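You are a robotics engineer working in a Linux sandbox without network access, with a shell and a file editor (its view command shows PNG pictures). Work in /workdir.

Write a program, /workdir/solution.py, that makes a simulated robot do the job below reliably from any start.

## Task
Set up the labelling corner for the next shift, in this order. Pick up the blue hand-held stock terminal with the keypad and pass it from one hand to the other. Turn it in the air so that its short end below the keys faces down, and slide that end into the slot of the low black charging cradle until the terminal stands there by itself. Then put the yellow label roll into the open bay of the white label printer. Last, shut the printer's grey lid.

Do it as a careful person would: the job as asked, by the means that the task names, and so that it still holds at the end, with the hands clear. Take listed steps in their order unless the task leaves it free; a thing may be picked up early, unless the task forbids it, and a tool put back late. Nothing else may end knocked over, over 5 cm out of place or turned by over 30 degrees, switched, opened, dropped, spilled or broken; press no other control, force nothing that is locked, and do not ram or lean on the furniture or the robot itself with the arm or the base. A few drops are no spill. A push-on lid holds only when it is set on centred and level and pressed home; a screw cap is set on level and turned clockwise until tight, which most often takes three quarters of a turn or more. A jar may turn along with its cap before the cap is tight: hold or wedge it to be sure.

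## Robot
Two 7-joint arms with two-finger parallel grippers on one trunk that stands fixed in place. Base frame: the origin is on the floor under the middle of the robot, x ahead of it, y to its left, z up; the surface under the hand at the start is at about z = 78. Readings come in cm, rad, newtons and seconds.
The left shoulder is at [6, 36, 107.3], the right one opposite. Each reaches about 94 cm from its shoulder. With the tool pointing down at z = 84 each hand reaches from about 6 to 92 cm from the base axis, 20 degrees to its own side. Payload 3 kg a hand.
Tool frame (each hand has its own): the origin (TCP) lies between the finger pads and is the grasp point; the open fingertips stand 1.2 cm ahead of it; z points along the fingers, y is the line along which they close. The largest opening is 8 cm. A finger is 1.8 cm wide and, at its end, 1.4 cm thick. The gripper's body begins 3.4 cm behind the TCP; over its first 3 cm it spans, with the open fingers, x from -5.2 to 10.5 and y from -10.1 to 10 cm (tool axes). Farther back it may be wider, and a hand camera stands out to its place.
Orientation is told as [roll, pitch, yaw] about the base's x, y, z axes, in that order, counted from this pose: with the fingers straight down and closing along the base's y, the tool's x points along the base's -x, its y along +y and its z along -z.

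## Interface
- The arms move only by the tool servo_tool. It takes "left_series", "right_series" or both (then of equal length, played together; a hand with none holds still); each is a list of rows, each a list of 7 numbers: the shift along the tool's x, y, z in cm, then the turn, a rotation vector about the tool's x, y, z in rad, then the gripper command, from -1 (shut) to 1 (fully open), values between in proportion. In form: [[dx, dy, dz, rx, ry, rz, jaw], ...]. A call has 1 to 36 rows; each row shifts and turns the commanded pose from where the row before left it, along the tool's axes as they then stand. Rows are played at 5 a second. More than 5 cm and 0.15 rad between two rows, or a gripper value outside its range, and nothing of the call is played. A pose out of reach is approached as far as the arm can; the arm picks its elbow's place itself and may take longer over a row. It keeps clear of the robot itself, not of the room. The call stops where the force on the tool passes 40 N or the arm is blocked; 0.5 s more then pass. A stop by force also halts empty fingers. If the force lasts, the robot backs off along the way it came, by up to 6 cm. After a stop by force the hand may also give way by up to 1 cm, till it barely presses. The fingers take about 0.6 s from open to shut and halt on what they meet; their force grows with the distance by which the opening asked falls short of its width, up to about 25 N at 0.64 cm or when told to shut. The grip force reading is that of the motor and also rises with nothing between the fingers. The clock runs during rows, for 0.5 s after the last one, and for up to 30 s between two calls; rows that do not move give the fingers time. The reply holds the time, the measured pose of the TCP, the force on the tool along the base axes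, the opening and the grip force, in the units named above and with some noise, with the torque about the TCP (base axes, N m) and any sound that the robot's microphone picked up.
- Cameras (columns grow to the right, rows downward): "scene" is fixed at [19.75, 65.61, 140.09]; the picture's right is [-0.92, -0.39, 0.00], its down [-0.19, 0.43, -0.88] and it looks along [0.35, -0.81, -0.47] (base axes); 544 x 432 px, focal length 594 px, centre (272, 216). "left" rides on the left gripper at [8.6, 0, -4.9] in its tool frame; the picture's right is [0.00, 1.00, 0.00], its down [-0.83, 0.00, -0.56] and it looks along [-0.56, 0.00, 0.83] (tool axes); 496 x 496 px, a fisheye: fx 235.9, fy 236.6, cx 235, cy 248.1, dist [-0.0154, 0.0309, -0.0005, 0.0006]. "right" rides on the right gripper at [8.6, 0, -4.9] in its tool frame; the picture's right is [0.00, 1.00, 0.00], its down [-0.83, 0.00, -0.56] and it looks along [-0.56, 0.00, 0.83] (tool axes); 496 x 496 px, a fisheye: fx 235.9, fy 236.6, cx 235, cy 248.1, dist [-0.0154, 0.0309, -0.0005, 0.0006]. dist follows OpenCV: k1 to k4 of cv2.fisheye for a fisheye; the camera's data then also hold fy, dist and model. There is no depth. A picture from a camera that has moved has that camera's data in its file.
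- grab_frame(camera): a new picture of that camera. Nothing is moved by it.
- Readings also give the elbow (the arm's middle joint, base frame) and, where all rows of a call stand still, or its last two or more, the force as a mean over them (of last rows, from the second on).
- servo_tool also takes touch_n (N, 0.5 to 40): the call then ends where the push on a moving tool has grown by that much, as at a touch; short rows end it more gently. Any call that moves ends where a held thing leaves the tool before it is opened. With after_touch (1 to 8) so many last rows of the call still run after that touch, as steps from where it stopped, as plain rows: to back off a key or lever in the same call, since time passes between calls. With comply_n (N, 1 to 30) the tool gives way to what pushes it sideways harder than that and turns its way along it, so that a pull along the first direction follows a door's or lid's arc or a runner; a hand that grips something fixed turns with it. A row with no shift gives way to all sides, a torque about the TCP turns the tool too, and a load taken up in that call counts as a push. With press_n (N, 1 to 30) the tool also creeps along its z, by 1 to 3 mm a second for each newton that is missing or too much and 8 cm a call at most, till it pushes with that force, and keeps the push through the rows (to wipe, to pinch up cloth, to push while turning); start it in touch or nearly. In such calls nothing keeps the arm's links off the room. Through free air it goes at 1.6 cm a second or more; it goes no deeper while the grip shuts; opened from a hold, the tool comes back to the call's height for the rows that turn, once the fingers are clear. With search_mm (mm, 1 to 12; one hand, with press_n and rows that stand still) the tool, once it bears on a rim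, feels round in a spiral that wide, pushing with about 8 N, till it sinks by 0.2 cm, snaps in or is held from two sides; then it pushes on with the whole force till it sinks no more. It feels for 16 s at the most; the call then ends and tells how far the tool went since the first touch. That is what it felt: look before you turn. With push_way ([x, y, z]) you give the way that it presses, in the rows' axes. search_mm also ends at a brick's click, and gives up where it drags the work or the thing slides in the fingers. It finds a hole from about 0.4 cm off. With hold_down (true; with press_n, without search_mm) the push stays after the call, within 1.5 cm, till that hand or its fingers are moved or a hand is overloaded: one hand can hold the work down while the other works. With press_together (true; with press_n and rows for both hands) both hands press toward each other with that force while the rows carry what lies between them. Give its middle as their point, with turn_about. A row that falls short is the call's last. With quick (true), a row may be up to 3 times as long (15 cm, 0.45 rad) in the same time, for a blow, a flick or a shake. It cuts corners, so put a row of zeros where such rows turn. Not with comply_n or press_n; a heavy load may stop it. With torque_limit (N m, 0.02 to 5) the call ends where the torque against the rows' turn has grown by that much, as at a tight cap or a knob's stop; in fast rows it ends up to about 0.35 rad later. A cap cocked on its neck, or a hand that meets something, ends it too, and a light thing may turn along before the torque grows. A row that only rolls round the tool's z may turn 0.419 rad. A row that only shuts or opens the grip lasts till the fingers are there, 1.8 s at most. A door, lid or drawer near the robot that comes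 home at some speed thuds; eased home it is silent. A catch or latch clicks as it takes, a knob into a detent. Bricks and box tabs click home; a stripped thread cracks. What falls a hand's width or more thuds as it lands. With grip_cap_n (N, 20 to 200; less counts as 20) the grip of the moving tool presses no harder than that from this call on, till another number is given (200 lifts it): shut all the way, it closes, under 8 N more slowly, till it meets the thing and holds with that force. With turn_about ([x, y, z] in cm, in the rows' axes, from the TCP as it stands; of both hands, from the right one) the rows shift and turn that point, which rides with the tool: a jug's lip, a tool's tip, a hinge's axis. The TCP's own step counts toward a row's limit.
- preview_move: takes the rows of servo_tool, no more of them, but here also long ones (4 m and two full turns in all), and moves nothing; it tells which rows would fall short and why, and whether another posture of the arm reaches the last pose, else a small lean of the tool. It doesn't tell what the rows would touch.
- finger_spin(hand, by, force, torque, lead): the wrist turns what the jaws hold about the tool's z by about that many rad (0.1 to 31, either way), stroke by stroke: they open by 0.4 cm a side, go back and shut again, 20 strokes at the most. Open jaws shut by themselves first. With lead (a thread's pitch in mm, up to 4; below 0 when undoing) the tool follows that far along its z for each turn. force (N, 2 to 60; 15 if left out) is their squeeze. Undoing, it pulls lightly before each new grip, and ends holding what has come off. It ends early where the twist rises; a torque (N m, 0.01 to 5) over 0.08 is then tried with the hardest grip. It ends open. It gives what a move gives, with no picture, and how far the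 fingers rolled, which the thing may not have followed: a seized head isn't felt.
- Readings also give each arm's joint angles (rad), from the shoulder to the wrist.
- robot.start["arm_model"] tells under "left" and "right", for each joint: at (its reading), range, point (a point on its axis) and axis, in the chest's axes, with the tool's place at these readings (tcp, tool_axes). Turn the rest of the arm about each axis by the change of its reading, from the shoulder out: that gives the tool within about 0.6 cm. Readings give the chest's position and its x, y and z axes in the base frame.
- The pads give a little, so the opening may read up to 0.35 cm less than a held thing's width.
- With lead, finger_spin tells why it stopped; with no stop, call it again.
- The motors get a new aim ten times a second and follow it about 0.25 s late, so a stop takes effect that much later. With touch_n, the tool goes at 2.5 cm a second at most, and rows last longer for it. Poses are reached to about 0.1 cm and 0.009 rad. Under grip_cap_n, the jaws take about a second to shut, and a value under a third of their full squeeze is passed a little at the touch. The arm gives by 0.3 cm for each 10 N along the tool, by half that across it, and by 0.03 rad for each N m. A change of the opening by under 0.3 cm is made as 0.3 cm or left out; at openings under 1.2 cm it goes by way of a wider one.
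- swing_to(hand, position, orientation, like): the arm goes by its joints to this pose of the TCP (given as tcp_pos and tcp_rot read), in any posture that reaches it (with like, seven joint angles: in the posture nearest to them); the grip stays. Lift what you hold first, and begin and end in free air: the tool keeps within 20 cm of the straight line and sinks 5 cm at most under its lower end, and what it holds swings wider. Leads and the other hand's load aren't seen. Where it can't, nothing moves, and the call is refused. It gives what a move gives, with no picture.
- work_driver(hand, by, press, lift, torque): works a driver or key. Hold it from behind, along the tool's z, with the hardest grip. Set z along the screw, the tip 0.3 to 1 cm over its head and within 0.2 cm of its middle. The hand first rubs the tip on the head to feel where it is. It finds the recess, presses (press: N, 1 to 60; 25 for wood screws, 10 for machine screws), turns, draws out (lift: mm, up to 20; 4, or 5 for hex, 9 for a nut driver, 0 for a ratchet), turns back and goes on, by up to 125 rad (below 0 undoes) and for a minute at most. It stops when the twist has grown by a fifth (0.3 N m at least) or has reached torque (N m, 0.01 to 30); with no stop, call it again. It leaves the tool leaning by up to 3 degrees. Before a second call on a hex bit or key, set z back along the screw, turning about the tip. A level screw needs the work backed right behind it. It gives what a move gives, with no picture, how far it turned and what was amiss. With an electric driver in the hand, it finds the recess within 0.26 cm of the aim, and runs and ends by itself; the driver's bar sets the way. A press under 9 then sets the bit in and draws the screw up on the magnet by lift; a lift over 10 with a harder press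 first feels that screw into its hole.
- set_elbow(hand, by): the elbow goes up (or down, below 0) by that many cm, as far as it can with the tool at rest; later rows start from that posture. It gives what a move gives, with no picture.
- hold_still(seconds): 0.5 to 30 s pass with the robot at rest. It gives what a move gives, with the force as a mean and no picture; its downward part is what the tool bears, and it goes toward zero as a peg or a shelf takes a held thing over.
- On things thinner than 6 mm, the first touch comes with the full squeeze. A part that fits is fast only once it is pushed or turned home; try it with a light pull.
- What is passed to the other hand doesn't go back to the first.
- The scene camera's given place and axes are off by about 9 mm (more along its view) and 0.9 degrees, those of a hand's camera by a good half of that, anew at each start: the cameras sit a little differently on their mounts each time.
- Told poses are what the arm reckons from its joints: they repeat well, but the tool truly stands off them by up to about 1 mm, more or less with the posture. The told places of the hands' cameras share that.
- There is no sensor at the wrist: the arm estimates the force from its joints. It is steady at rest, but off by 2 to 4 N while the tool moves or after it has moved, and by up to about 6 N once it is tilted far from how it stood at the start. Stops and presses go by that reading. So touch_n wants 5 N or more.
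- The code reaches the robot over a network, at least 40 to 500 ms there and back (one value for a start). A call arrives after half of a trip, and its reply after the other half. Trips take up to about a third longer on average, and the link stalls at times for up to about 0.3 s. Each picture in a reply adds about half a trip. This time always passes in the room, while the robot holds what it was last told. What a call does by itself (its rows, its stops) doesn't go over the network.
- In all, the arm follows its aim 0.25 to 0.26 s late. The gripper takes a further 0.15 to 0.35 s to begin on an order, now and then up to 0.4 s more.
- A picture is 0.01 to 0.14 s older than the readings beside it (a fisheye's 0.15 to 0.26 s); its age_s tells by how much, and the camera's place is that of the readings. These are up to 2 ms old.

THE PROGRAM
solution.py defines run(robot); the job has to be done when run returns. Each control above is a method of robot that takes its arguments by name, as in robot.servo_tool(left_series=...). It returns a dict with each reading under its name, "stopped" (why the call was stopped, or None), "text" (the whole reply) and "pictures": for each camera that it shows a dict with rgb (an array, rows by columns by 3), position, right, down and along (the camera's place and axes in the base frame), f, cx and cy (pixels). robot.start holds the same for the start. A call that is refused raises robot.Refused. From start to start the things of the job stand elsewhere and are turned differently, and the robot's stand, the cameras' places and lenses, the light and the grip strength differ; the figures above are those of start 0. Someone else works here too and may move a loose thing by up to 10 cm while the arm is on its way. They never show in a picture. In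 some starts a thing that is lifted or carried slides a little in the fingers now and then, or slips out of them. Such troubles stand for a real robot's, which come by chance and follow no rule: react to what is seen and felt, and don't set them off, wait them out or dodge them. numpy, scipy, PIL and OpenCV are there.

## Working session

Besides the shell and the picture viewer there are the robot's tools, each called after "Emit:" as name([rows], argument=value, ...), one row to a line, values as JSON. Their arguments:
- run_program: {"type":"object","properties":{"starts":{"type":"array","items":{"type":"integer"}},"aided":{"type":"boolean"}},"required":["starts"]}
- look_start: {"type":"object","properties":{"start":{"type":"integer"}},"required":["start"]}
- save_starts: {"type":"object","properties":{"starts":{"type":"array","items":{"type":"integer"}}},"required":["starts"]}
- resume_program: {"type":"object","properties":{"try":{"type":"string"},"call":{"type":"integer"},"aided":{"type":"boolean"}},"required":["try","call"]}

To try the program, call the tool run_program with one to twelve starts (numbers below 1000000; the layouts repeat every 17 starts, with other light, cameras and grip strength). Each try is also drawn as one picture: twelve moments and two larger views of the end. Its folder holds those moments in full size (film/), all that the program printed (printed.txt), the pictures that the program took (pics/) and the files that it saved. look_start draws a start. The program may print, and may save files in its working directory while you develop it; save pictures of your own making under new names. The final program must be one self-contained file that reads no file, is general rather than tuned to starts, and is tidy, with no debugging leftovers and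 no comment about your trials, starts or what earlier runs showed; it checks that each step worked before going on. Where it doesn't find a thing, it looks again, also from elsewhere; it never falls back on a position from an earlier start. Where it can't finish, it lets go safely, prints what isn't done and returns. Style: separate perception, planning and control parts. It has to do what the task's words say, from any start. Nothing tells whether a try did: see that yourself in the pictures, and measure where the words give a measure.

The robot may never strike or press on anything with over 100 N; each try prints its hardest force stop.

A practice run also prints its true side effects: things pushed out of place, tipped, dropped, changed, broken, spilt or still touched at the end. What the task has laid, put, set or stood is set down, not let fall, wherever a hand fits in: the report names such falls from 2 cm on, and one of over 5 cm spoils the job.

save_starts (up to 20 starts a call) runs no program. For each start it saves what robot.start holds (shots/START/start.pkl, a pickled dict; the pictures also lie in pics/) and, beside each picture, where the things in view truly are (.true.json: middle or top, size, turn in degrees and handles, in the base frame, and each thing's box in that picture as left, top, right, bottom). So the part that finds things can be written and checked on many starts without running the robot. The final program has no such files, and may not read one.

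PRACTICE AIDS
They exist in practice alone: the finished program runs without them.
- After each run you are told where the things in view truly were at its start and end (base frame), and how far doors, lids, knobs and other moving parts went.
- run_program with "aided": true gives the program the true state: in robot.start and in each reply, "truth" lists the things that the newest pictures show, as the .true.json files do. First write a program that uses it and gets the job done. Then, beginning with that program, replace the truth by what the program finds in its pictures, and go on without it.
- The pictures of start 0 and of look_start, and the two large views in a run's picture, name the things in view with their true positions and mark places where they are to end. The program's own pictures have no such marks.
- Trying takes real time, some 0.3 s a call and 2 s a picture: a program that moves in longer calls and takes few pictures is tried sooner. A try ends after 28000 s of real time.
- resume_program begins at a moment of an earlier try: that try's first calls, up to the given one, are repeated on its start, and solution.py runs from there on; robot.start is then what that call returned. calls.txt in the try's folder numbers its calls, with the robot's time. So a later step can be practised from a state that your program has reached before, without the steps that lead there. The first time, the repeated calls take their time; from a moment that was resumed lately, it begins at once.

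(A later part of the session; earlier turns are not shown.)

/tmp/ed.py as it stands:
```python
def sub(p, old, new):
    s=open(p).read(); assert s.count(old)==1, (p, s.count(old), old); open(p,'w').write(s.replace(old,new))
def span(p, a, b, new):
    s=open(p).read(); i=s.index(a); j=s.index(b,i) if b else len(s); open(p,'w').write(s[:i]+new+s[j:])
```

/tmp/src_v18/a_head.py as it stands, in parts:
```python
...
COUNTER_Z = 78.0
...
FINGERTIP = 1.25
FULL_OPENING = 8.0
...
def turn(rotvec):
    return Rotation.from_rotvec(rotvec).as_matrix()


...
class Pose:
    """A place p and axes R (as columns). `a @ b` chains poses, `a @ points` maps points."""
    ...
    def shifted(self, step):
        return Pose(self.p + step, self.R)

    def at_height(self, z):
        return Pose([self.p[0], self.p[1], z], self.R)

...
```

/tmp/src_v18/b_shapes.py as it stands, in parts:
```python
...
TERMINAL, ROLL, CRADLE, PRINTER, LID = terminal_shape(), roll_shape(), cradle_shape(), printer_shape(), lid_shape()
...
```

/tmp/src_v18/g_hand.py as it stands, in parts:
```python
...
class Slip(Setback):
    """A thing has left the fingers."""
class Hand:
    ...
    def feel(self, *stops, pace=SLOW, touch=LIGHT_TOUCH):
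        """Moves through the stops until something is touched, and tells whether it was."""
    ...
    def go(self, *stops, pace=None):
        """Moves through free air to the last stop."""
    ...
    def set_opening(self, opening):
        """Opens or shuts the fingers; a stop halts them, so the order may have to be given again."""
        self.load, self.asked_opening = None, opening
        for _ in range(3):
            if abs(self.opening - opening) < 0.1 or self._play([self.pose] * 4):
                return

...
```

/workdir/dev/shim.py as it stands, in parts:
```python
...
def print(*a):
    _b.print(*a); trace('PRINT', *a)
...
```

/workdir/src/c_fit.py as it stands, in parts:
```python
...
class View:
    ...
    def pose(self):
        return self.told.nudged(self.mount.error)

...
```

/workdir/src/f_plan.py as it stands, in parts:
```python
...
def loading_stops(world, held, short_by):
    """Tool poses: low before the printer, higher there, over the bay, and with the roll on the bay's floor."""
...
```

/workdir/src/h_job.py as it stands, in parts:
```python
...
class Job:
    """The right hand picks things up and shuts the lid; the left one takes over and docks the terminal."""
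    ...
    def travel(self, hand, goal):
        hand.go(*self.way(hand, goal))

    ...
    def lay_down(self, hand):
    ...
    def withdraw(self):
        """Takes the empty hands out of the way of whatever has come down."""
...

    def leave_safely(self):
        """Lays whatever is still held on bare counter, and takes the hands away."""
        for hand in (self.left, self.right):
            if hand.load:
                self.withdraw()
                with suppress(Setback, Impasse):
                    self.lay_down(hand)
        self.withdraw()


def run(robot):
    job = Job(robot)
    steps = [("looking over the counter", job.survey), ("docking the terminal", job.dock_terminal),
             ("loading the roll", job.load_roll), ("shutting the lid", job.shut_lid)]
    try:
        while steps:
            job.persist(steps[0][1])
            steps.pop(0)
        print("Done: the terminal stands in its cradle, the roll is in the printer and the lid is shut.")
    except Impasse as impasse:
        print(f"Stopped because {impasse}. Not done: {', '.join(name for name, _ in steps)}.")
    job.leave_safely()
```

```bash
cd /workdir; grep -v "TRUE\|preview" runs/019_start48/trace.txt | grep -n "PRINT\|accept\|in hand\|docked\|in bay" | cut -c1-190 | sed -n 1,70p
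```

```text
21:#23 t28 accept? printer 7 0.96 <69.74 -1.01 78.04|0.0 -0.1 -0.2>
22:#23 t28 accept? cradle 7 0.80 <74.95 14.97 77.99|-0.0 -0.0 0.1>
24:#23 t28 accept? terminal 7 0.96 <44.67 3.01 79.24|-0.0 -0.0 -0.0>
25:#23 t28 accept? label roll 7 0.97 <58.99 -29.05 81.12|-0.0 -0.0 0.0>
29:#26 t38 PRINT falsified terminal [44.67  3.01 79.26] [40.96 -3.12 79.26]
30:#26 t38 PRINT falsified label roll [ 58.98 -29.03  81.13] [ 55.75 -20.42  81.13]
35:#31 t45 accept? terminal 1 0.11 <40.43 -2.48 79.20|-0.0 0.0 175.5>
69:#31 t45 accept? terminal 1 0.73 <46.37 3.04 79.20|-0.0 -0.0 -0.2>
70:#31 t45 PRINT The terminal isn't where it was; planning anew.
75:#36 t51 accept? terminal 1 0.64 <46.29 3.01 79.20|-0.0 -0.0 -0.1>
78:#36 t51 accept? terminal 1 1.00 <44.77 3.01 79.20|-0.0 -0.0 -0.1>
79:#36 t51 PRINT The terminal isn't where it was; planning anew.
83:#41 t57 accept? terminal 1 0.97 <44.80 3.02 79.20|-0.0 -0.0 -0.1>
85:#41 t57 accept? label roll 1 0.21 <56.63 -19.26 81.10|-0.0 -0.0 -4.0>
93:#41 t57 accept? label roll 1 1.00 <59.25 -29.37 81.10|-0.0 -0.0 0.0>
96:#44 t62 accept? terminal 1 0.97 <44.83 3.05 79.22|-0.0 -0.0 -0.1>
100:#49 t69 in hand terminal 1 0.87 [-0.1   0.    0.14  0.    0.01  0.  ]
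103:#55 t77 in hand terminal 1 0.82 [ 0.    0.   -0.01  0.    0.    0.  ]
105:#58 t81 in hand terminal 1 0.87 [ 0.    0.   -0.01  0.    0.    0.  ]
107:#61 t84 in hand terminal 1 0.84 [ 0.  0. -0.  0. -0.  0.]
115:#69 t97 PRINT Setback: the terminal slipped out of the left hand; trying again.
121:#78 t112 docked? 0.12 [-0.14  0.67  0.42 -0.    0.03  0.01]
122:#78 t112 docked? 0.19 [ 0.65 -0.66  0.19  0.   -0.02  0.02]
123:#78 t112 accept? cradle 1 0.95 <74.88 14.96 77.97|-0.0 -0.1 0.2>
125:#81 t115 docked? 0.22 [-0.19  0.4   0.21 -0.01  0.02  0.02]
126:#81 t115 docked? 0.40 [ 0.   -0.36 -0.09 -0.01 -0.01 -0.03]
127:#81 t115 accept? cradle 1 0.85 <74.95 14.93 77.97|-0.0 -0.1 -0.1>
142:#88 t124 accept? terminal 2 0.90 <42.94 -4.17 79.20|-0.0 -0.0 103.9>
145:#92 t130 accept? terminal 1 1.00 <42.96 -4.21 79.20|0.0 -0.0 103.8>
146:#92 t130 accept? label roll 1 1.00 <59.10 -29.26 81.10|-0.0 0.0 0.0>
149:#95 t135 accept? terminal 1 1.00 <42.97 -4.22 79.22|0.0 -0.0 103.8>
153:#100 t142 in hand terminal 1 0.96 [ 0.1   0.    0.05  0.   -0.01  0.  ]
155:#101 t144 PRINT This grip on the terminal won't do; laying it down to take it anew.
162:#111 t163 accept? terminal 1 1.00 <37.01 -0.02 79.20|0.0 -0.0 -0.3>
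165:#114 t168 accept? terminal 1 1.00 <36.99 -0.02 79.21|0.0 -0.0 -0.2>
169:#119 t176 in hand terminal 1 1.00 [-0.02  0.    0.15  0.    0.    0.  ]
172:#124 t184 in hand terminal 1 0.98 [-0.02  0.   -0.06  0.   -0.01  0.  ]
174:#127 t188 in hand terminal 1 0.98 [0.01 0.   0.03 0.   0.01 0.  ]
176:#130 t192 in hand terminal 1 0.98 [-0.  0.  0.  0.  0.  0.]
178:#133 t196 in hand terminal 1 0.99 [0.   0.   0.02 0.   0.01 0.  ]
183:#139 t205 docked? 0.99 [ 0.21  0.02  0.03  0.01 -0.01 -0.  ]
186:#144 t216 accept? label roll 1 0.92 <58.93 -28.98 81.10|0.0 0.0 -0.0>
187:#144 t216 accept? printer 1 0.64 <69.27 -0.83 78.03|0.0 -0.1 2.0>
194:#144 t216 accept? printer 1 0.64 <69.27 -0.83 78.03|0.0 -0.1 2.0>
196:#147 t221 accept? label roll 1 0.96 <58.90 -28.96 81.11|0.0 0.0 0.0>
200:#152 t228 in hand label roll 1 0.98 [ 0.05 -0.02  0.09  0.    0.01 -0.  ]
205:#159 t244 in hand label roll 1 0.96 [ 0.47 -0.19  0.01 -0.   -0.01  0.  ]
206:#159 t244 accept? printer 1 0.88 <69.74 -0.98 78.04|0.0 -0.1 -0.0>
215:#169 t260 in bay? 0.93 <1.03 0.20 4.50|-0.0 0.0 -0.0>
226:#181 t286 PRINT Done: the terminal stands in its cradle, the roll is in the printer and the lid is shut.
```

View /workdir/runs/019_start48/film.png

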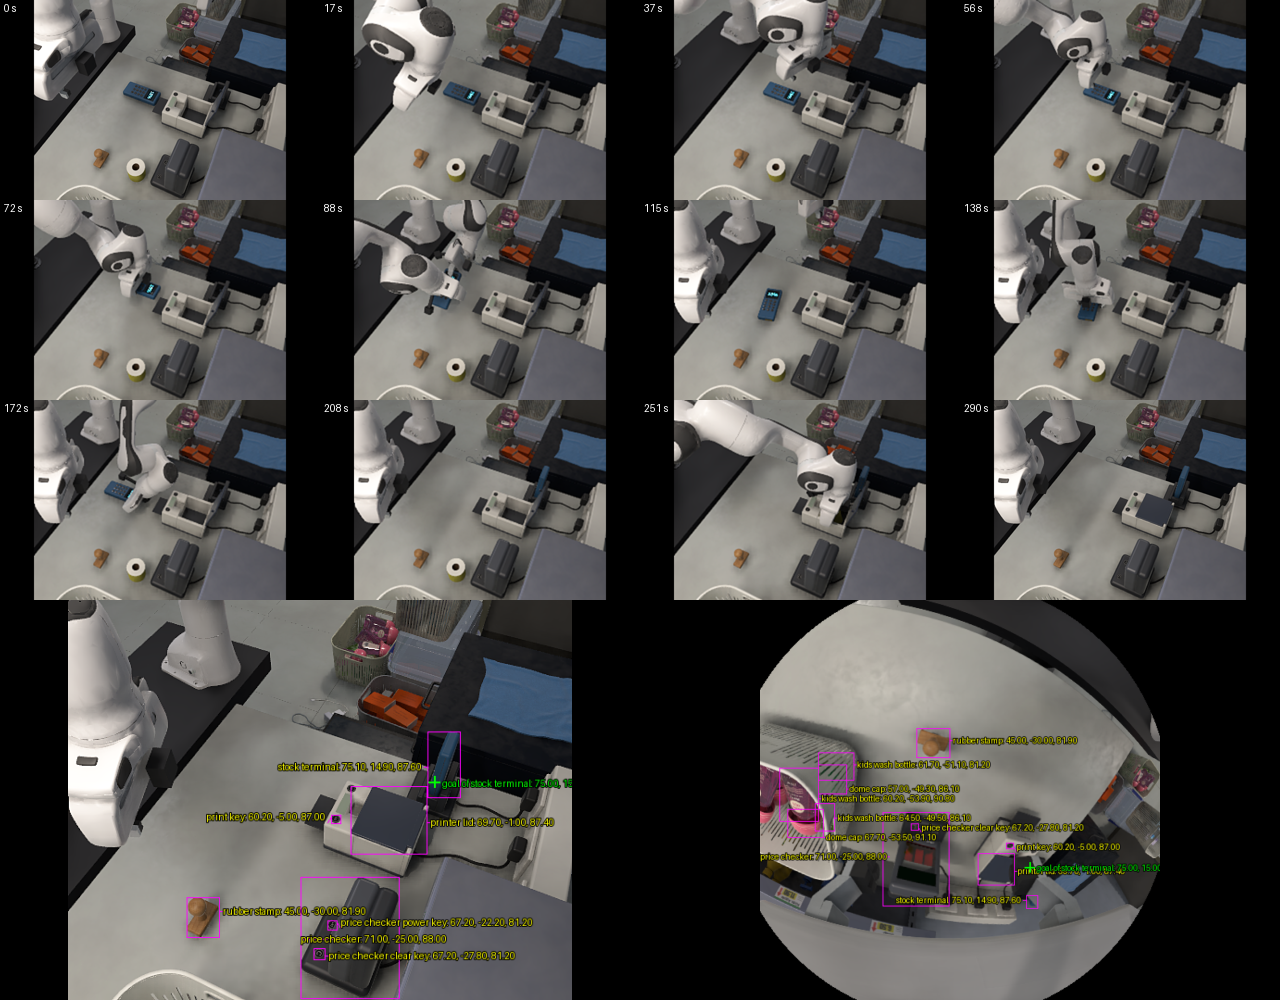

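```bash
cd /workdir; grep -n "^#6[1-9] \|^#70 " runs/019_start48/trace.txt | cut -c1-200; cat /tmp/slips.py; python /tmp/slips.py '01[5-9]' | cut -c1-200
```

```text
232:#61 t84    TRUE stock terminal [42.1, -4.0, 88.9] 0.00 65
233:#61 t84    TRUE label roll [59.0, -29.0, 81.1] -48.00 0
234:#61 t84 in hand terminal 1 0.84 [ 0.  0. -0.  0. -0.  0.]
235:#62 t86    TRUE stock terminal [42.1, -4.0, 88.9] 0.00 65
236:#62 t86    TRUE label roll [59.0, -29.0, 81.1] -48.00 0
237:#62 t86 play left 7 <42.09 0.67 91.23|-64.9 0.0 0.0> {'touch_n': 8.0} err [-0.01  0.03  0.04] w 5.40 F [-3.2 -2.6  0.2]  
238:#63 t88    TRUE stock terminal [42.1, -4.0, 88.9] 0.00 65
239:#63 t88    TRUE label roll [59.0, -29.0, 81.1] -48.00 0
240:#63 t88 play left 4 <42.08 0.70 91.27|-65.2 -0.1 -0.3>  err [ 0.02  0.02 -0.01] w 2.80 F [-3.1 -2.9  0.6]  
241:#64 t90    TRUE stock terminal [42.1, -4.0, 89.0] 0.00 64
242:#64 t90    TRUE label roll [59.0, -29.0, 81.1] -48.00 0
243:#64 t90 play left 4 <42.10 0.72 91.26|-65.2 -0.1 -0.3>  err [ 0.    0.02 -0.03] w 2.41 F [-2.5 -1.5  0.6]  
244:#65 t92    TRUE stock terminal [42.1, -4.0, 89.0] 0.00 64
245:#65 t92    TRUE label roll [59.0, -29.0, 81.1] -48.00 0
246:#65 t92 play right 4 <42.09 -5.17 88.94|-0.1 -25.6 90.0>  err [ 0.02 -0.01 -0.12] w 8.01 F [-3.   0.9 -0.4]  
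247:#66 t93    TRUE stock terminal [42.1, -4.0, 88.9] 0.00 64
248:#66 t93    TRUE label roll [59.0, -29.0, 81.1] -48.00 0
249:#66 t93 play right 4 <42.09 -8.64 96.03|-0.1 -25.6 90.0>  err [-0.05  0.05  0.06] w 8.01 F [-1.1  0.8 -1. ]  
250:#67 t96    TRUE stock terminal [42.1, -4.0, 89.0] 0.00 64
251:#67 t96    TRUE label roll [59.0, -29.0, 81.1] -48.00 0
252:#67 t96 play right 10 <42.00 -28.00 112.00|0.0 -0.0 20.0>  err [ 0.18 -0.01  0.06] w 8.01 F [-3.1  3.1  0.5]  
253:#68 t96    TRUE stock terminal [42.1, -4.1, 89.0] 0.00 64
254:#68 t96    TRUE label roll [59.0, -29.0, 81.1] -48.00 0
255:#68 t96 preview left <74.94 14.98 92.67|0.1 -0.0 -89.9> ok
256:#69 t97    TRUE stock terminal [43.0, -4.1, 79.2] 14.00 90
257:#69 t97    TRUE label roll [59.0, -29.0, 81.1] -48.00 0
258:#69 t97 play left 19 <52.94 14.94 94.45|0.1 -0.0 -89.9>  err [ -8.37 -10.92  -2.4 ] w 0.00 F [-1.3 -2.6  1.7] stopped in row 5 (left hand): the held thing left the tool; the commanded p 
259:#69 t97 PRINT Setback: the terminal slipped out of the left hand; trying again.
260:#70 t97    TRUE stock terminal [43.0, -4.1, 79.2] 14.00 90
261:#70 t97    TRUE label roll [59.0, -29.0, 81.1] -48.00 0
262:#70 t97 preview right <42.00 -28.00 112.00|0.0 0.0 20.0> ok
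import glob,re,sys
for f in sorted(glob.glob('/workdir/runs/*/trace.txt')):
    run=f.split('/')[-2]
    if not re.match(sys.argv[1],run): continue
    L=open(f).read().split('\n')
    for i,l in enumerate(L):
        m=re.search(r'PRINT Setback: the (terminal|label roll) slipped out of the (\w+)',l)
        if not m: continue
        nm='stock terminal' if m[1]=='terminal' else 'label roll'
        plays=[x for x in L[:i] if ' play ' in x]
        p=plays[-1]; q=[x for x in plays[:-1] if ' play '+m[2] in x][-1]
        g=re.search(r'play (\w+) (\d+) <([^|]*)\|([^>]*)>.*?err \[([^\]]*)\]',p); row=re.search(r'row (\d+)',p)
        g0=re.search(r'<([^|]*)\|',q)[1]
        at=[round(float(a)+float(b),1) for a,b in zip(g[3].split(),g[5].split())]
        after=[x for x in L[i:] if 'TRUE '+nm in x][3:4]
        print(run,l.split()[0],m[1][:5],m[2],'|',g[1],'from',g0,'at',at,g[4],f"row {row[1] if row else '-'}/{g[2]}",'->',after[0].split(nm)[1] if after else '')
015_start25 #39 termi right | right from 43.44 -1.99 84.18 at [40.6, -3.7, 86.8] 0.0 -25.0 90.0 row 10/17 ->  [42.8, -1.7, 79.2] -44.00 90
015_start25 #87 termi left | left from 52.91 9.97 92.86 at [70.3, 9.9, 97.2] 0.1 -0.0 -90.0 row 10/10 ->  [67.5, 8.2, 85.7] -91.00 0
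015_start32 #39 termi right | right from 48.62 8.03 84.20 at [42.1, -1.1, 88.9] 0.0 -25.3 90.0 row 17/17 ->  [42.4, 2.7, 79.2] -37.00 90
018_start28 #42 termi right | right from 39.13 2.94 84.66 at [41.7, -7.8, 88.7] 0.0 -5.2 90.0 row 17/20 ->  [43.9, -2.1, 79.2] -40.00 90
018_start28 #69 termi right | right from 43.14 -2.95 84.24 at [42.6, -3.9, 86.4] 0.0 -33.4 90.0 row 5/9 ->  [43.7, -2.3, 79.2] -35.00 90
018_start34 #40 termi right | right from 43.59 2.98 79.68 at [43.5, 3.0, 84.2] 0.0 0.0 -0.5 row 3/3 ->  [44.8, 2.9, 79.2] -90.00 90
019_start48 #69 termi left | left from 42.10 0.72 91.26 at [44.6, 4.0, 92.0] 0.1 -0.0 -89.9 row 5/19 ->  [43.0, -4.1, 79.2] 14.00 90
```

```bash
cd /workdir; python /tmp/slips.py '0' | cut -c1-60 | awk '{print $3,$4}' | sort | uniq -c; ls runs | wc -l; grep -l "roll slipped" runs/*/printed.txt; cat /tmp/slide.py | head -40
```

```text
      1 label right
     18 termi left
     21 termi right
70
runs/011_start10/printed.txt
exec(open('/workdir/dev/runs.py').read())
for p in sorted(glob.glob('/workdir/runs/'+sys.argv[1]+'/calls.pkl')):
    if os.path.getsize(p)>2e8: continue
    log=pickle.load(open(p,'rb')); n=0; prev={}
    for name,kw,r in log[1:]:
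        if isinstance(r,str): continue
        n+=1
        if 'left_tcp_pos' not in r or name=='preview_move': continue
        for side in HANDS:
            w=r[side+'_grip_width']; key=None
            for t in r.get('truth') or []:
                if t['name'] in('stock terminal','label roll') and r[side+'_grasp_force']>8 and w>1.5:
                    loc=tcp(r,side).inverse()@np.array(t['centre'])
                    if np.linalg.norm(loc)<8:
                        key=t['name']
                        if side in prev and np.linalg.norm(prev[side]-loc)>0.3: print(p.split('/')[-2],n,side,key,prev[side],'->',loc)
                        prev[side]=loc
            if r[side+'_grasp_force']<8 or w<1.5: prev.pop(side,None)
```

```bash
cd /workdir; python - <<'E'
exec(open('/tmp/ed.py').read())
p='src/h_job.py'
span(p,"    def leave_safely(self):","def run(robot)",'''    def leave_safely(self):
        """Lays whatever is still held on bare counter, or else on what is below it, and takes the hands away."""
        for hand in (self.left, self.right):
            if hand.load:
                self.withdraw()
                with suppress(Setback, Impasse):
                    self.lay_down(hand)
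            if hand.load:
                with suppress(Setback):
                    hand.feel(hand.pose.at_height(COUNTER_Z + FINGERTIP), touch=6.0)
                    hand.set_opening(FULL_OPENING)
        self.withdraw()


''')
E
cat > dev/x_drop.py <<'E'

_lower = Job.lower_roll
def _lower2(self, hand):
    if getattr(self, 'dropped', False): return _lower(self, hand)
    self.dropped = True
    low, before, over, bottom = loading_stops(self.world, hand.held, 0.5)
    mode = int(abs(self.world.last_places[ROLL][1]) * 1000) % 1 + MODES.get(round(self.roll0[0]), 0)
    self.travel(hand, low); hand.go(before)
    if mode == 1: hand.go(before.shifted(7.5 * X))
    if mode == 2: hand.go(Pose(before.p + [-6, -6, -5], turn(0.9 * Y) @ before.R))
    if mode == 3: hand.go(Pose(before.p + [-8, -3, -3], turn(0.5 * Z) @ turn(-0.9 * Y) @ before.R))
    print('dropping, mode', mode)
    hand.set_opening(7.6); hand.set_opening(0.0)
    raise Slip('injected')
Job.lower_roll = _lower2
_survey = Job.survey
def _survey2(self):
    _survey(self); self.roll0 = self.world.poses[ROLL].p
Job.survey = _survey2
MODES = {32: 0, 29: 1, 45: 2, 59: 3}
E
./build.sh dev dev/x_drop.py
```

```text
1892 solution.py
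```

Emit:
run_program(starts=[62,73,58,65], aided=true)

```text
start 62: the program ran to its end; ended at 229 s after 168 calls; force stops 0; side effects: none; picture: runs/020_start62/film.png
truly, at the start (base frame, cm): stock terminal middle [44.8, 3.0, 79.2], turned -90.0 degrees; charging cradle well top [75.0, 15.0, 79.8], turned -90.0 degrees; label roll middle [32.1, 5.0, 81.1], turned 91.0 degrees; printer roll bay top [69.7, -1.0, 79.4], turned -90.0 degrees; printer lid middle [76.3, -1.0, 92.9], turned to 100.0 degrees (shut 0.0, open 100.0); print key middle [60.2, -5.0, 87.0], slid to -0.0 (shut 0.0, open 0.2); printer power key middle [60.2, 3.0, 87.0], slid to -0.0 (shut 0.0, open 0.2); price checker middle [71.0, -25.0, 88.0], turned -90.0 degrees; price checker power key middle [67.2, -22.2, 81.2], slid to -0.0 (shut 0.0, open 0.2); rubber stamp middle [45.0, -30.0, 81.9], turned -90.0 degrees; charging cradle middle [75.0, 15.0, 81.8], turned -90.0 degrees; price checker clear key middle [67.2, -27.8, 81.2], slid to -0.0 (shut 0.0, open 0.2); label printer middle [64.5, -1.0, 82.9], turned -90.0 degrees
truly, at the end (base frame, cm): stock terminal middle [37.0, -7.9, 79.2], turned -90.0 degrees; charging cradle well top [75.0, 15.0, 79.8], turned -90.0 degrees; label roll middle [32.1, 5.0, 81.1], turned 91.0 degrees; printer lid middle [76.3, -1.0, 92.9], turned to 100.0 degrees (shut 0.0, open 100.0); rubber stamp middle [45.0, -30.0, 81.9], turned -90.0 degrees; dome cap middle [57.0, -49.3, 86.1], turned 88.0 degrees; terminal three key middle [37.8, -9.7, 80.4], slid to -0.0 (shut 0.0, open 0.2); terminal six key middle [36.3, -9.7, 80.4], slid to -0.0 (shut 0.0, open 0.2); terminal nine key middle [34.8, -9.7, 80.4], slid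 to -0.0 (shut 0.0, open 0.2); kids wash bottle middle [60.2, -53.9, 90.8], turned -87.0 degrees; terminal enter key middle [33.3, -9.7, 80.4], slid to -0.0 (shut 0.0, open 0.2); terminal two key middle [37.8, -7.9, 80.4], slid to -0.0 (shut 0.0, open 0.2); terminal five key middle [36.3, -7.9, 80.4], slid to -0.0 (shut 0.0, open 0.2); terminal eight key middle [34.8, -7.9, 80.4], slid to -0.0 (shut 0.0, open 0.2); terminal zero key middle [33.3, -7.9, 80.4], slid to -0.0 (shut 0.0, open 0.2); print key middle [60.2, -5.0, 87.0], slid to -0.0 (shut 0.0, open 0.2)
truly, parts that move: printer lid turns from 0 (shut) to 100 (open) degrees: 100 at the start, 100 to 100 on the way, 100 at the end; print key slides from 0 (shut) to 2 (open) mm: -0 at the start, -0 to -0 on the way, -0 at the end; printer power key slides from 0 (shut) to 2 (open) mm: -0 at the start, -0 to -0 on the way, -0 at the end; price checker power key slides from 0 (shut) to 2 (open) mm: -0 at the start, -0 to -0 on the way, -0 at the end; price checker clear key slides from 0 (shut) to 2 (open) mm: -0 at the start, -0 to -0 on the way, -0 at the end; terminal one key slides from 0 (shut) to 2 (open) mm: -0 at the start, -0 to -0 on the way, -0 at the end; terminal four key slides from 0 (shut) to 2 (open) mm: -0 at the start, -0 to -0 on the way, -0 at the end; terminal seven key slides from 0 (shut) to 2 (open) mm: -0 at the start, -0 to -0 on the way, -0 at the end
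Setback: the terminal slipped out of the right hand; trying again.
This grip on the terminal won't do; laying it down to take it anew.
This grip on the terminal won't do; laying it down to take it anew.
This grip on the terminal won't do; laying it down to take it anew.
This grip on the terminal won't do; laying it down to take it anew.
This grip on the terminal won't do; laying it down to take it anew.
Stopped because the right hand gets no proper hold of the terminal. Not done: docking the terminal, loading the roll, shutting the lid.

start 73: the program ran to its end; ended at 222 s after 162 calls; force stops 0; side effects: none; picture: runs/020_start73/film.png
truly, at the start (base frame, cm): stock terminal middle [44.8, 3.0, 79.2], turned -90.0 degrees; charging cradle well top [75.0, 15.0, 79.8], turned -90.0 degrees; label roll middle [29.4, 4.6, 81.1], turned 9.0 degrees; printer roll bay top [69.7, -1.0, 79.4], turned -90.0 degrees; printer lid middle [76.3, -1.0, 92.9], turned to 100.0 degrees (shut 0.0, open 100.0); price checker middle [71.0, -25.0, 88.0], turned -90.0 degrees; print key middle [60.2, -5.0, 87.0], slid to -0.0 (shut 0.0, open 0.2); price checker power key middle [67.2, -22.2, 81.2], slid to -0.0 (shut 0.0, open 0.2); price checker clear key middle [67.2, -27.8, 81.2], slid to -0.0 (shut 0.0, open 0.2); printer power key middle [60.2, 3.0, 87.0], slid to -0.0 (shut 0.0, open 0.2); rubber stamp middle [45.0, -30.0, 81.9], turned -90.0 degrees; terminal one key middle [45.6, 4.8, 80.4], slid to -0.0 (shut 0.0, open 0.2); terminal four key middle [44.1, 4.8, 80.4], slid to -0.0 (shut 0.0, open 0.2); label printer middle [64.5, -1.0, 82.9], turned -90.0 degrees; dome cap middle [57.0, -49.3, 86.1], turned 88.0 degrees; terminal seven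 key middle [42.6, 4.8, 80.4], slid to -0.0 (shut 0.0, open 0.2)
truly, at the end (base frame, cm): stock terminal middle [75.0, 15.0, 87.6], turned -90.0 degrees; label roll middle [69.2, -0.8, 82.5], turned 15.0 degrees; printer lid middle [69.7, -1.0, 87.4], turned to -0.0 degrees (shut 0.0, open 100.0); rubber stamp middle [45.0, -30.0, 81.9], turned -90.0 degrees; dome cap middle [57.0, -49.3, 86.1], turned 88.0 degrees; kids wash bottle middle [60.2, -53.9, 90.8], turned -87.0 degrees; print key middle [60.2, -5.0, 87.0], slid to -0.0 (shut 0.0, open 0.2); price checker middle [71.0, -25.0, 88.0], turned -90.0 degrees; kids wash bottle middle [64.5, -49.5, 86.1], turned 88.0 degrees; dome cap middle [67.7, -53.5, 91.1], turned -87.0 degrees; kids wash bottle middle [61.7, -51.1, 81.2], turned -100.0 degrees; printer power key middle [60.2, 3.0, 87.0], slid to -0.0 (shut 0.0, open 0.2); kids wash bottle middle [59.9, -64.7, 91.4], turned -100.0 degrees
truly, parts that move: printer lid turns from 0 (shut) to 100 (open) degrees: 100 at the start, -0 to 100 on the way, -0 at the end; print key slides from 0 (shut) to 2 (open) mm: -0 at the start, -0 to -0 on the way, -0 at the end; price checker power key slides from 0 (shut) to 2 (open) mm: -0 at the start, -0 to -0 on the way, -0 at the end; price checker clear key slides from 0 (shut) to 2 (open) mm: -0 at the start, -0 to -0 on the way, -0 at the end; printer power key slides from 0 (shut) to 2 (open) mm: -0 at the start, -0 to -0 on the way, -0 at the end; terminal one key slides from 0 (shut) to 2 (open) mm: -0 at the start, -0 to -0 on the way, -0 at the end; terminal four key slides from 0 (shut) to 2 (open) mm: -0 at the start, -0 to -0 on the way, -0 at the end; terminal seven key slides from 0 (shut) to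 2 (open) mm: -0 at the start, -0 to -0 on the way, -0 at the end
dropping, mode 1
Setback: injected; trying again.
solution.py:936: UserWarning: Gimbal lock detected. Setting third angle to zero since it is not possible to uniquely determine all angles.
  trace("in bay?", guess.support(), printer.inverse() @ guess.pose)
Done: the terminal stands in its cradle, the roll is in the printer and the lid is shut.

start 58: the program ran to its end; ended at 266 s after 161 calls; force stops 0; side effects: none; picture: runs/020_start58/film.png
truly, at the start (base frame, cm): stock terminal middle [49.8, 3.0, 79.2], turned -90.0 degrees; charging cradle well top [80.0, 15.0, 79.8], turned -90.0 degrees; label roll middle [44.6, -10.3, 81.1], turned -57.0 degrees; printer roll bay top [74.7, -1.0, 79.4], turned -90.0 degrees; printer lid middle [81.3, -1.0, 92.9], turned to 100.0 degrees (shut 0.0, open 100.0); print key middle [65.2, -5.0, 87.0], slid to -0.0 (shut 0.0, open 0.2); price checker middle [76.0, -25.0, 88.0], turned -90.0 degrees; printer power key middle [65.2, 3.0, 87.0], slid to -0.0 (shut 0.0, open 0.2); price checker power key middle [72.2, -22.2, 81.2], slid to -0.0 (shut 0.0, open 0.2); rubber stamp middle [50.0, -30.0, 81.9], turned -90.0 degrees; price checker clear key middle [72.2, -27.8, 81.2], slid to -0.0 (shut 0.0, open 0.2); label printer middle [69.5, -1.0, 82.9], turned -90.0 degrees; dome cap middle [62.0, -49.3, 86.1], turned 88.0 degrees; charging cradle middle [80.0, 15.0, 81.8], turned -90.0 degrees; kids wash bottle middle [65.2, -53.9, 90.8], turned -87.0 degrees; terminal three key middle [50.6, 1.2, 80.4], slid to -0.0 (shut 0.0, open 0.2)
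truly, at the end (base frame, cm): stock terminal middle [80.0, 14.9, 87.5], turned -90.0 degrees; label roll middle [73.7, -0.9, 82.5], turned -180.0 degrees; printer lid middle [74.7, -1.0, 87.4], turned to -0.0 degrees (shut 0.0, open 100.0); rubber stamp middle [50.0, -30.0, 81.9], turned -90.0 degrees; dome cap middle [62.0, -49.3, 86.1], turned 88.0 degrees; kids wash bottle middle [65.2, -53.9, 90.8], turned -87.0 degrees; print key middle [65.2, -5.0, 87.0], slid to -0.0 (shut 0.0, open 0.2); price checker power key middle [72.2, -22.2, 81.2], slid to -0.0 (shut 0.0, open 0.2); price checker middle [76.0, -25.0, 88.0], turned -90.0 degrees; kids wash bottle middle [69.5, -49.5, 86.1], turned 88.0 degrees; kids wash bottle middle [66.7, -51.1, 81.2], turned -100.0 degrees
truly, parts that move: printer lid turns from 0 (shut) to 100 (open) degrees: 100 at the start, -0 to 100 on the way, -0 at the end; print key slides from 0 (shut) to 2 (open) mm: -0 at the start, -0 to -0 on the way, -0 at the end; printer power key slides from 0 (shut) to 2 (open) mm: -0 at the start, -0 to -0 on the way, -0 at the end; price checker power key slides from 0 (shut) to 2 (open) mm: -0 at the start, -0 to -0 on the way, -0 at the end; price checker clear key slides from 0 (shut) to 2 (open) mm: -0 at the start, -0 to -0 on the way, -0 at the end; terminal three key slides from 0 (shut) to 2 (open) mm: -0 at the start, -0 to -0 on the way, -0 at the end; terminal enter key slides from 0 (shut) to 2 (open) mm: -0 at the start, -0 to -0 on the way, -0 at the end; terminal nine key slides from 0 (shut) to 2 (open) mm: -0 at the start, -0 to -0 on the way, -0 at the end
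dropping, mode 2
Setback: injected; trying again.
Done: the terminal stands in its cradle, the roll is in the printer and the lid is shut.

start 65: the program ran to its end; ended at 243 s after 159 calls; force stops 0; side effects: none; picture: runs/020_start65/film.png
truly, at the start (base frame, cm): stock terminal middle [44.8, 3.0, 79.2], turned -90.0 degrees; charging cradle well top [75.0, 15.0, 79.8], turned -90.0 degrees; label roll middle [59.0, -29.0, 81.1], turned -48.0 degrees; printer roll bay top [69.7, -1.0, 79.4], turned -90.0 degrees; printer lid middle [76.3, -1.0, 92.9], turned to 100.0 degrees (shut 0.0, open 100.0); printer power key middle [60.2, 3.0, 87.0], slid to -0.0 (shut 0.0, open 0.2); charging cradle middle [75.0, 15.0, 81.8], turned -90.0 degrees; print key middle [60.2, -5.0, 87.0], slid to -0.0 (shut 0.0, open 0.2); label printer middle [64.5, -1.0, 82.9], turned -90.0 degrees; price checker middle [71.0, -25.0, 88.0], turned -90.0 degrees; terminal one key middle [45.6, 4.8, 80.4], slid to -0.0 (shut 0.0, open 0.2); terminal four key middle [44.1, 4.8, 80.4], slid to -0.0 (shut 0.0, open 0.2); terminal two key middle [45.6, 3.0, 80.4], slid to -0.0 (shut 0.0, open 0.2); terminal seven key middle [42.6, 4.8, 80.4], slid to -0.0 (shut 0.0, open 0.2); terminal five key middle [44.1, 3.0, 80.4], slid to -0.0 (shut 0.0, open 0.2); terminal three key middle [45.6, 1.2, 80.4], slid to -0.0 (shut 0.0, open 0.2)
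truly, at the end (base frame, cm): stock terminal middle [75.0, 15.0, 87.6], turned -90.0 degrees; label roll middle [69.8, -0.9, 82.5], turned 0.0 degrees; printer lid middle [69.7, -1.0, 87.4], turned to -0.0 degrees (shut 0.0, open 100.0); rubber stamp middle [45.0, -30.0, 81.9], turned -90.0 degrees; dome cap middle [57.0, -49.3, 86.1], turned 88.0 degrees; kids wash bottle middle [60.2, -53.9, 90.8], turned -87.0 degrees; print key middle [60.2, -5.0, 87.0], slid to -0.0 (shut 0.0, open 0.2); price checker middle [71.0, -25.0, 88.0], turned -90.0 degrees; price checker clear key middle [67.2, -27.8, 81.2], slid to -0.0 (shut 0.0, open 0.2); price checker power key middle [67.2, -22.2, 81.2], slid to -0.0 (shut 0.0, open 0.2); kids wash bottle middle [64.5, -49.5, 86.1], turned 88.0 degrees; dome cap middle [67.7, -53.5, 91.1], turned -87.0 degrees; kids wash bottle middle [61.7, -51.1, 81.2], turned -100.0 degrees; printer power key middle [60.2, 3.0, 87.0], slid to -0.0 (shut 0.0, open 0.2); kids wash bottle middle [59.9, -64.7, 91.4], turned -100.0 degrees
truly, parts that move: printer lid turns from 0 (shut) to 100 (open) degrees: 100 at the start, -0 to 100 on the way, -0 at the end; printer power key slides from 0 (shut) to 2 (open) mm: -0 at the start, -0 to -0 on the way, -0 at the end; print key slides from 0 (shut) to 2 (open) mm: -0 at the start, -0 to -0 on the way, -0 at the end; terminal one key slides from 0 (shut) to 2 (open) mm: -0 at the start, -0 to -0 on the way, -0 at the end; terminal four key slides from 0 (shut) to 2 (open) mm: -0 at the start, -0 to -0 on the way, -0 at the end; terminal two key slides from 0 (shut) to 2 (open) mm: -0 at the start, -0 to -0 on the way, -0 at the end; terminal seven key slides from 0 (shut) to 2 (open) mm: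 -0 at the start, -0 to -0 on the way, -0 at the end; terminal five key slides from 0 (shut) to 2 (open) mm: -0 at the start, -0 to -0 on the way, -0 at the end
dropping, mode 3
Setback: injected; trying again.
Done: the terminal stands in its cradle, the roll is in the printer and the lid is shut.
```

```bash
cd /workdir; grep -v "TRUE\|seed\|flip\|propped" runs/020_start62/trace.txt | sed -n '14,75p' | cut -c1-210
```

```text
#23 t28 accept? label roll 7 0.96 <32.07 4.97 81.10|0.0 0.0 -0.0>
#23 t28 calibrated (printer 0.97 <69.77 -1.06 77.96|0.1 -0.1 -0.1>) (cradle 0.76 <74.98 14.91 77.92|-0.0 -0.1 -0.2>) (terminal 0.95 <44.70 2.96 79.20|0.0 -0.0 -0.0>) (label roll 0.96 <32.07 4.98 81.10|0.0 0.0 0
#24 t37 play left 1 <44.00 36.00 112.00|0.0 0.0 -20.0>  err [-0.01  0.06 -0.06] w 7.99 F [-2.  -1.6  0.5]  
#26 t38 clutter [..]
#27 t41 play left 4 <44.00 36.06 111.94|0.0 0.0 -20.1>  err [-0.01  0.    0.1 ] w 5.40 F [-1.5 -1.6 -0.2]  
#28 t41 preview right <40.70 2.97 79.90|0.0 20.0 -0.0> ok
#29 t43 play right 7 <40.70 2.97 89.90|0.0 20.0 -0.0>  err [ 0.03  0.02 -0.01] w 7.99 F [ 2.  -1.1  0.4]  
#31 t44 accept? terminal 1 0.94 <44.84 2.98 79.19|-0.0 0.0 -0.1>
#31 t44 accept? label roll 1 0.91 <32.16 5.02 81.10|0.0 0.0 -0.0>
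#32 t48 play right 10 <40.84 2.99 83.39|-0.0 20.0 -0.1> {'touch_n': 8.0} err [-0.02 -0.   -0.03] w 7.99 F [0.6 0.  3. ]  
#34 t49 accept? terminal 1 0.96 <44.84 3.02 79.20|-0.0 -0.0 -0.0>
#35 t52 play right 6 <40.84 3.02 79.90|-0.0 20.0 -0.0> {'touch_n': 8.0} err [0.01 0.04 0.02] w 7.99 F [-0.1  1.4  1.6]  
#36 t53 play right 4 <40.85 3.06 79.92|0.0 19.6 -0.4>  err [ 0.   -0.03 -0.02] w 7.42 F [ 0.4  1.  -0.1]  
#37 t55 play right 4 <40.85 3.03 79.90|0.0 19.6 -0.4>  err [-0.01 -0.01  0.  ] w 6.98 F [ 0.7  0.3 -0.1]  
#39 t56 in hand terminal 1 0.79 [-0.05  0.    0.02  0.    0.01  0.  ]
#40 t58 play right 3 <40.85 3.02 84.40|0.0 19.7 -0.4>  err [-0.08 -0.05 -0.07] w 6.98 F [ 1.1  0.  -2.7]  
#41 t58 preview right <42.00 -7.85 87.89|0.0 -5.8 90.0> ok
#42 t62 play right 20 <42.00 -7.85 87.89|0.0 -5.8 90.0>  err [-0.39  3.94  0.5 ] w 2.02 F [-0.1  0.4  0.1] stopped in row 13 (right hand): the held thing left the tool; the commanded 
#42 t62 PRINT Setback: the terminal slipped out of the right hand; trying again.
#43 t63 play right 2 <42.03 -3.91 92.37|5.1 3.2 57.8>  err [-0.04  0.01  0.02] w 0.00 F [ 1.   0.1 -1.3]  
#44 t65 play right 5 <41.99 -3.90 109.00|5.1 3.2 57.7>  err [ 0.   -0.04 -0.02] w 0.00 F [ 0.5  0.8 -1.5]  
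#45 t65 preview right <42.00 -28.00 112.00|0.0 0.0 20.0> ok
#46 t68 play right 7 <42.00 -28.00 112.00|0.0 0.0 20.0>  err [ 0.15  0.05 -0.03] w 0.00 F [0.  0.1 3.2]  
#47 t68 preview left <44.00 36.00 112.00|0.0 0.0 -20.0> ok
#48 t70 play right 4 <42.15 -27.95 111.97|0.0 0.2 20.2>  err [-0.07 -0.06  0.03] w 7.99 F [0.4 0.6 3.1]  
#49 t72 play right 7 <39.61 -7.91 103.00|-0.0 6.0 10.0>  err [ 0.06  0.09 -0.02] w 7.99 F [ 0.8 -0.5  1.4]  
#52 t75 play right 3 <43.61 0.09 103.00|0.0 6.0 -10.0>  err [0.05 0.   0.  ] w 7.99 F [-0.6  0.5  0.4]  
#54 t76 accept? terminal 2 0.97 <43.96 1.77 79.19|-0.0 0.0 42.4>
#55 t76 preview right <45.80 3.46 79.69|-0.0 0.0 42.4> ok
#56 t82 play right 8 <45.80 3.46 89.69|-0.0 0.0 42.4>  err [-0.02  0.03  0.05] w 7.99 F [-0.6 -1.3  3.6]  
#58 t83 accept? terminal 1 1.00 <44.02 1.83 79.19|0.0 0.0 42.3>
#58 t83 accept? label roll 1 0.95 <32.11 5.04 81.10|0.0 0.0 -0.0>
#59 t86 play right 10 <45.87 3.51 83.19|0.0 0.0 42.3> {'touch_n': 8.0} err [ 0.05 -0.08  0.01] w 7.99 F [-0.7  0.7  3.7]  
#61 t87 accept? terminal 1 1.00 <44.05 1.84 79.21|0.0 0.0 42.4>
#62 t90 play right 6 <45.89 3.53 79.71|0.0 0.0 42.4> {'touch_n': 8.0} err [-0.    0.1   0.03] w 7.99 F [-1.2  0.2  2.2]  
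#63 t91 play right 4 <45.89 3.63 79.74|-0.2 0.3 42.3>  err [ 0.   -0.01 -0.01] w 7.42 F [-1.1  0.2  2.1]  
#64 t93 play right 4 <45.89 3.62 79.73|-0.2 0.3 42.3>  err [-0.01  0.    0.  ] w 7.02 F [0.2 1.3 2.5]  
#66 t94 in hand terminal 1 0.94 [-0.12  0.    0.    0.   -0.    0.  ]
#67 t96 play right 3 <45.89 3.63 84.23|-0.2 0.1 42.3>  err [-0.01 -0.06 -0.05] w 7.02 F [ 0.8 -1.2 -1.3]  
#67 t96 PRINT This grip on the terminal won't do; laying it down to take it anew.
#68 t96 preview right <39.62 -8.00 79.69|0.0 0.2 0.0> ok
#69 t98 play right 8 <39.62 -8.00 82.69|-0.0 0.2 0.0>  err [ 0.05 -0.03  0.  ] w 7.02 F [ 1.2  1.8 -0.2]  
#70 t102 play right 17 <39.62 -8.00 78.69|0.0 0.2 -0.0> {'touch_n': 6.0} err [0.04 0.   1.07] w 6.98 F [-1.3 -0.3  0.1] stopped in row 14 (right hand): the force on the tool changed by as much as 
#71 t103 play right 4 <39.66 -8.00 79.76|0.2 0.2 -0.2>  err [ 0.    0.   -0.01] w 7.99 F [-1.1  0.8  2.4]  
#72 t105 play right 5 <39.66 -8.00 89.75|0.2 0.2 -0.2>  err [-0.09  0.04 -0.02] w 7.99 F [0.4 0.4 0.9]  
#73 t105 preview right <39.50 -8.00 79.70|0.0 0.0 0.0> ok
#74 t107 play right 1 <39.50 -8.00 89.70|-0.0 0.0 0.0>  err [-0.01 -0.02  0.02] w 7.99 F [1.4 0.  0.8]  
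#76 t108 accept? terminal 1 1.00 <37.04 -7.99 79.19|-0.0 0.0 -0.1>
#76 t108 accept? label roll 1 1.00 <32.17 5.06 81.10|0.0 -0.0 -0.0>
#77 t112 play right 10 <39.54 -7.99 83.18|-0.0 0.0 -0.1> {'touch_n': 8.0} err [0.01 0.03 0.05] w 7.99 F [1.2 0.  3.4]  
#79 t113 accept? terminal 1 1.00 <37.08 -7.96 79.20|0.0 0.0 -0.1>
#80 t115 play right 6 <39.58 -7.97 79.70|0.0 0.0 -0.1> {'touch_n': 8.0} err [ 0.02 -0.   -0.05] w 7.99 F [0.1 0.4 3.2]  
#81 t116 play right 4 <39.60 -7.97 79.65|0.2 0.2 0.3>  err [ 0.   -0.01  0.  ] w 7.42 F [0.1 0.4 3.1]  
#82 t118 play right 4 <39.60 -7.98 79.65|0.2 0.2 0.3>  err [0.   0.   0.01] w 6.98 F [-0.3 -2.5  2.8]  
#84 t119 in hand terminal 1 0.95 [-0.06  0.    0.08  0.   -0.    0.  ]
#85 t120 play right 3 <39.60 -7.99 84.15|0.2 0.1 0.3>  err [0.   0.03 0.01] w 6.98 F [-0.3 -1.  -0.3]  
#85 t120 PRINT This grip on the terminal won't do; laying it down to take it anew.
#86 t120 preview right <39.56 -8.00 79.61|0.0 0.1 0.0> ok
#87 t122 play right 1 <39.56 -8.00 82.61|0.0 0.1 0.0>  err [-0.07  0.01 -0.  ] w 6.98 F [0.2 0.6 0.3]  
#88 t125 play right 16 <39.56 -8.00 78.61|-0.0 0.1 0.0> {'touch_n': 6.0} err [0.07 0.02 1.07] w 6.98 F [ 0.1 -0.4 -1.3] stopped in row 14 (right hand): the force on the tool changed by as much as 
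#89 t127 play right 4 <39.63 -7.98 79.68|0.0 0.3 -0.2>  err [0.01 0.01 0.  ] w 7.99 F [-0.3 -0.3  1.5]  
#90 t128 play right 5 <39.64 -7.97 89.68|0.0 0.3 -0.2>  err [-0.08 -0.04 -0.07] w 7.99 F [0.4 1.8 0.8]  
```

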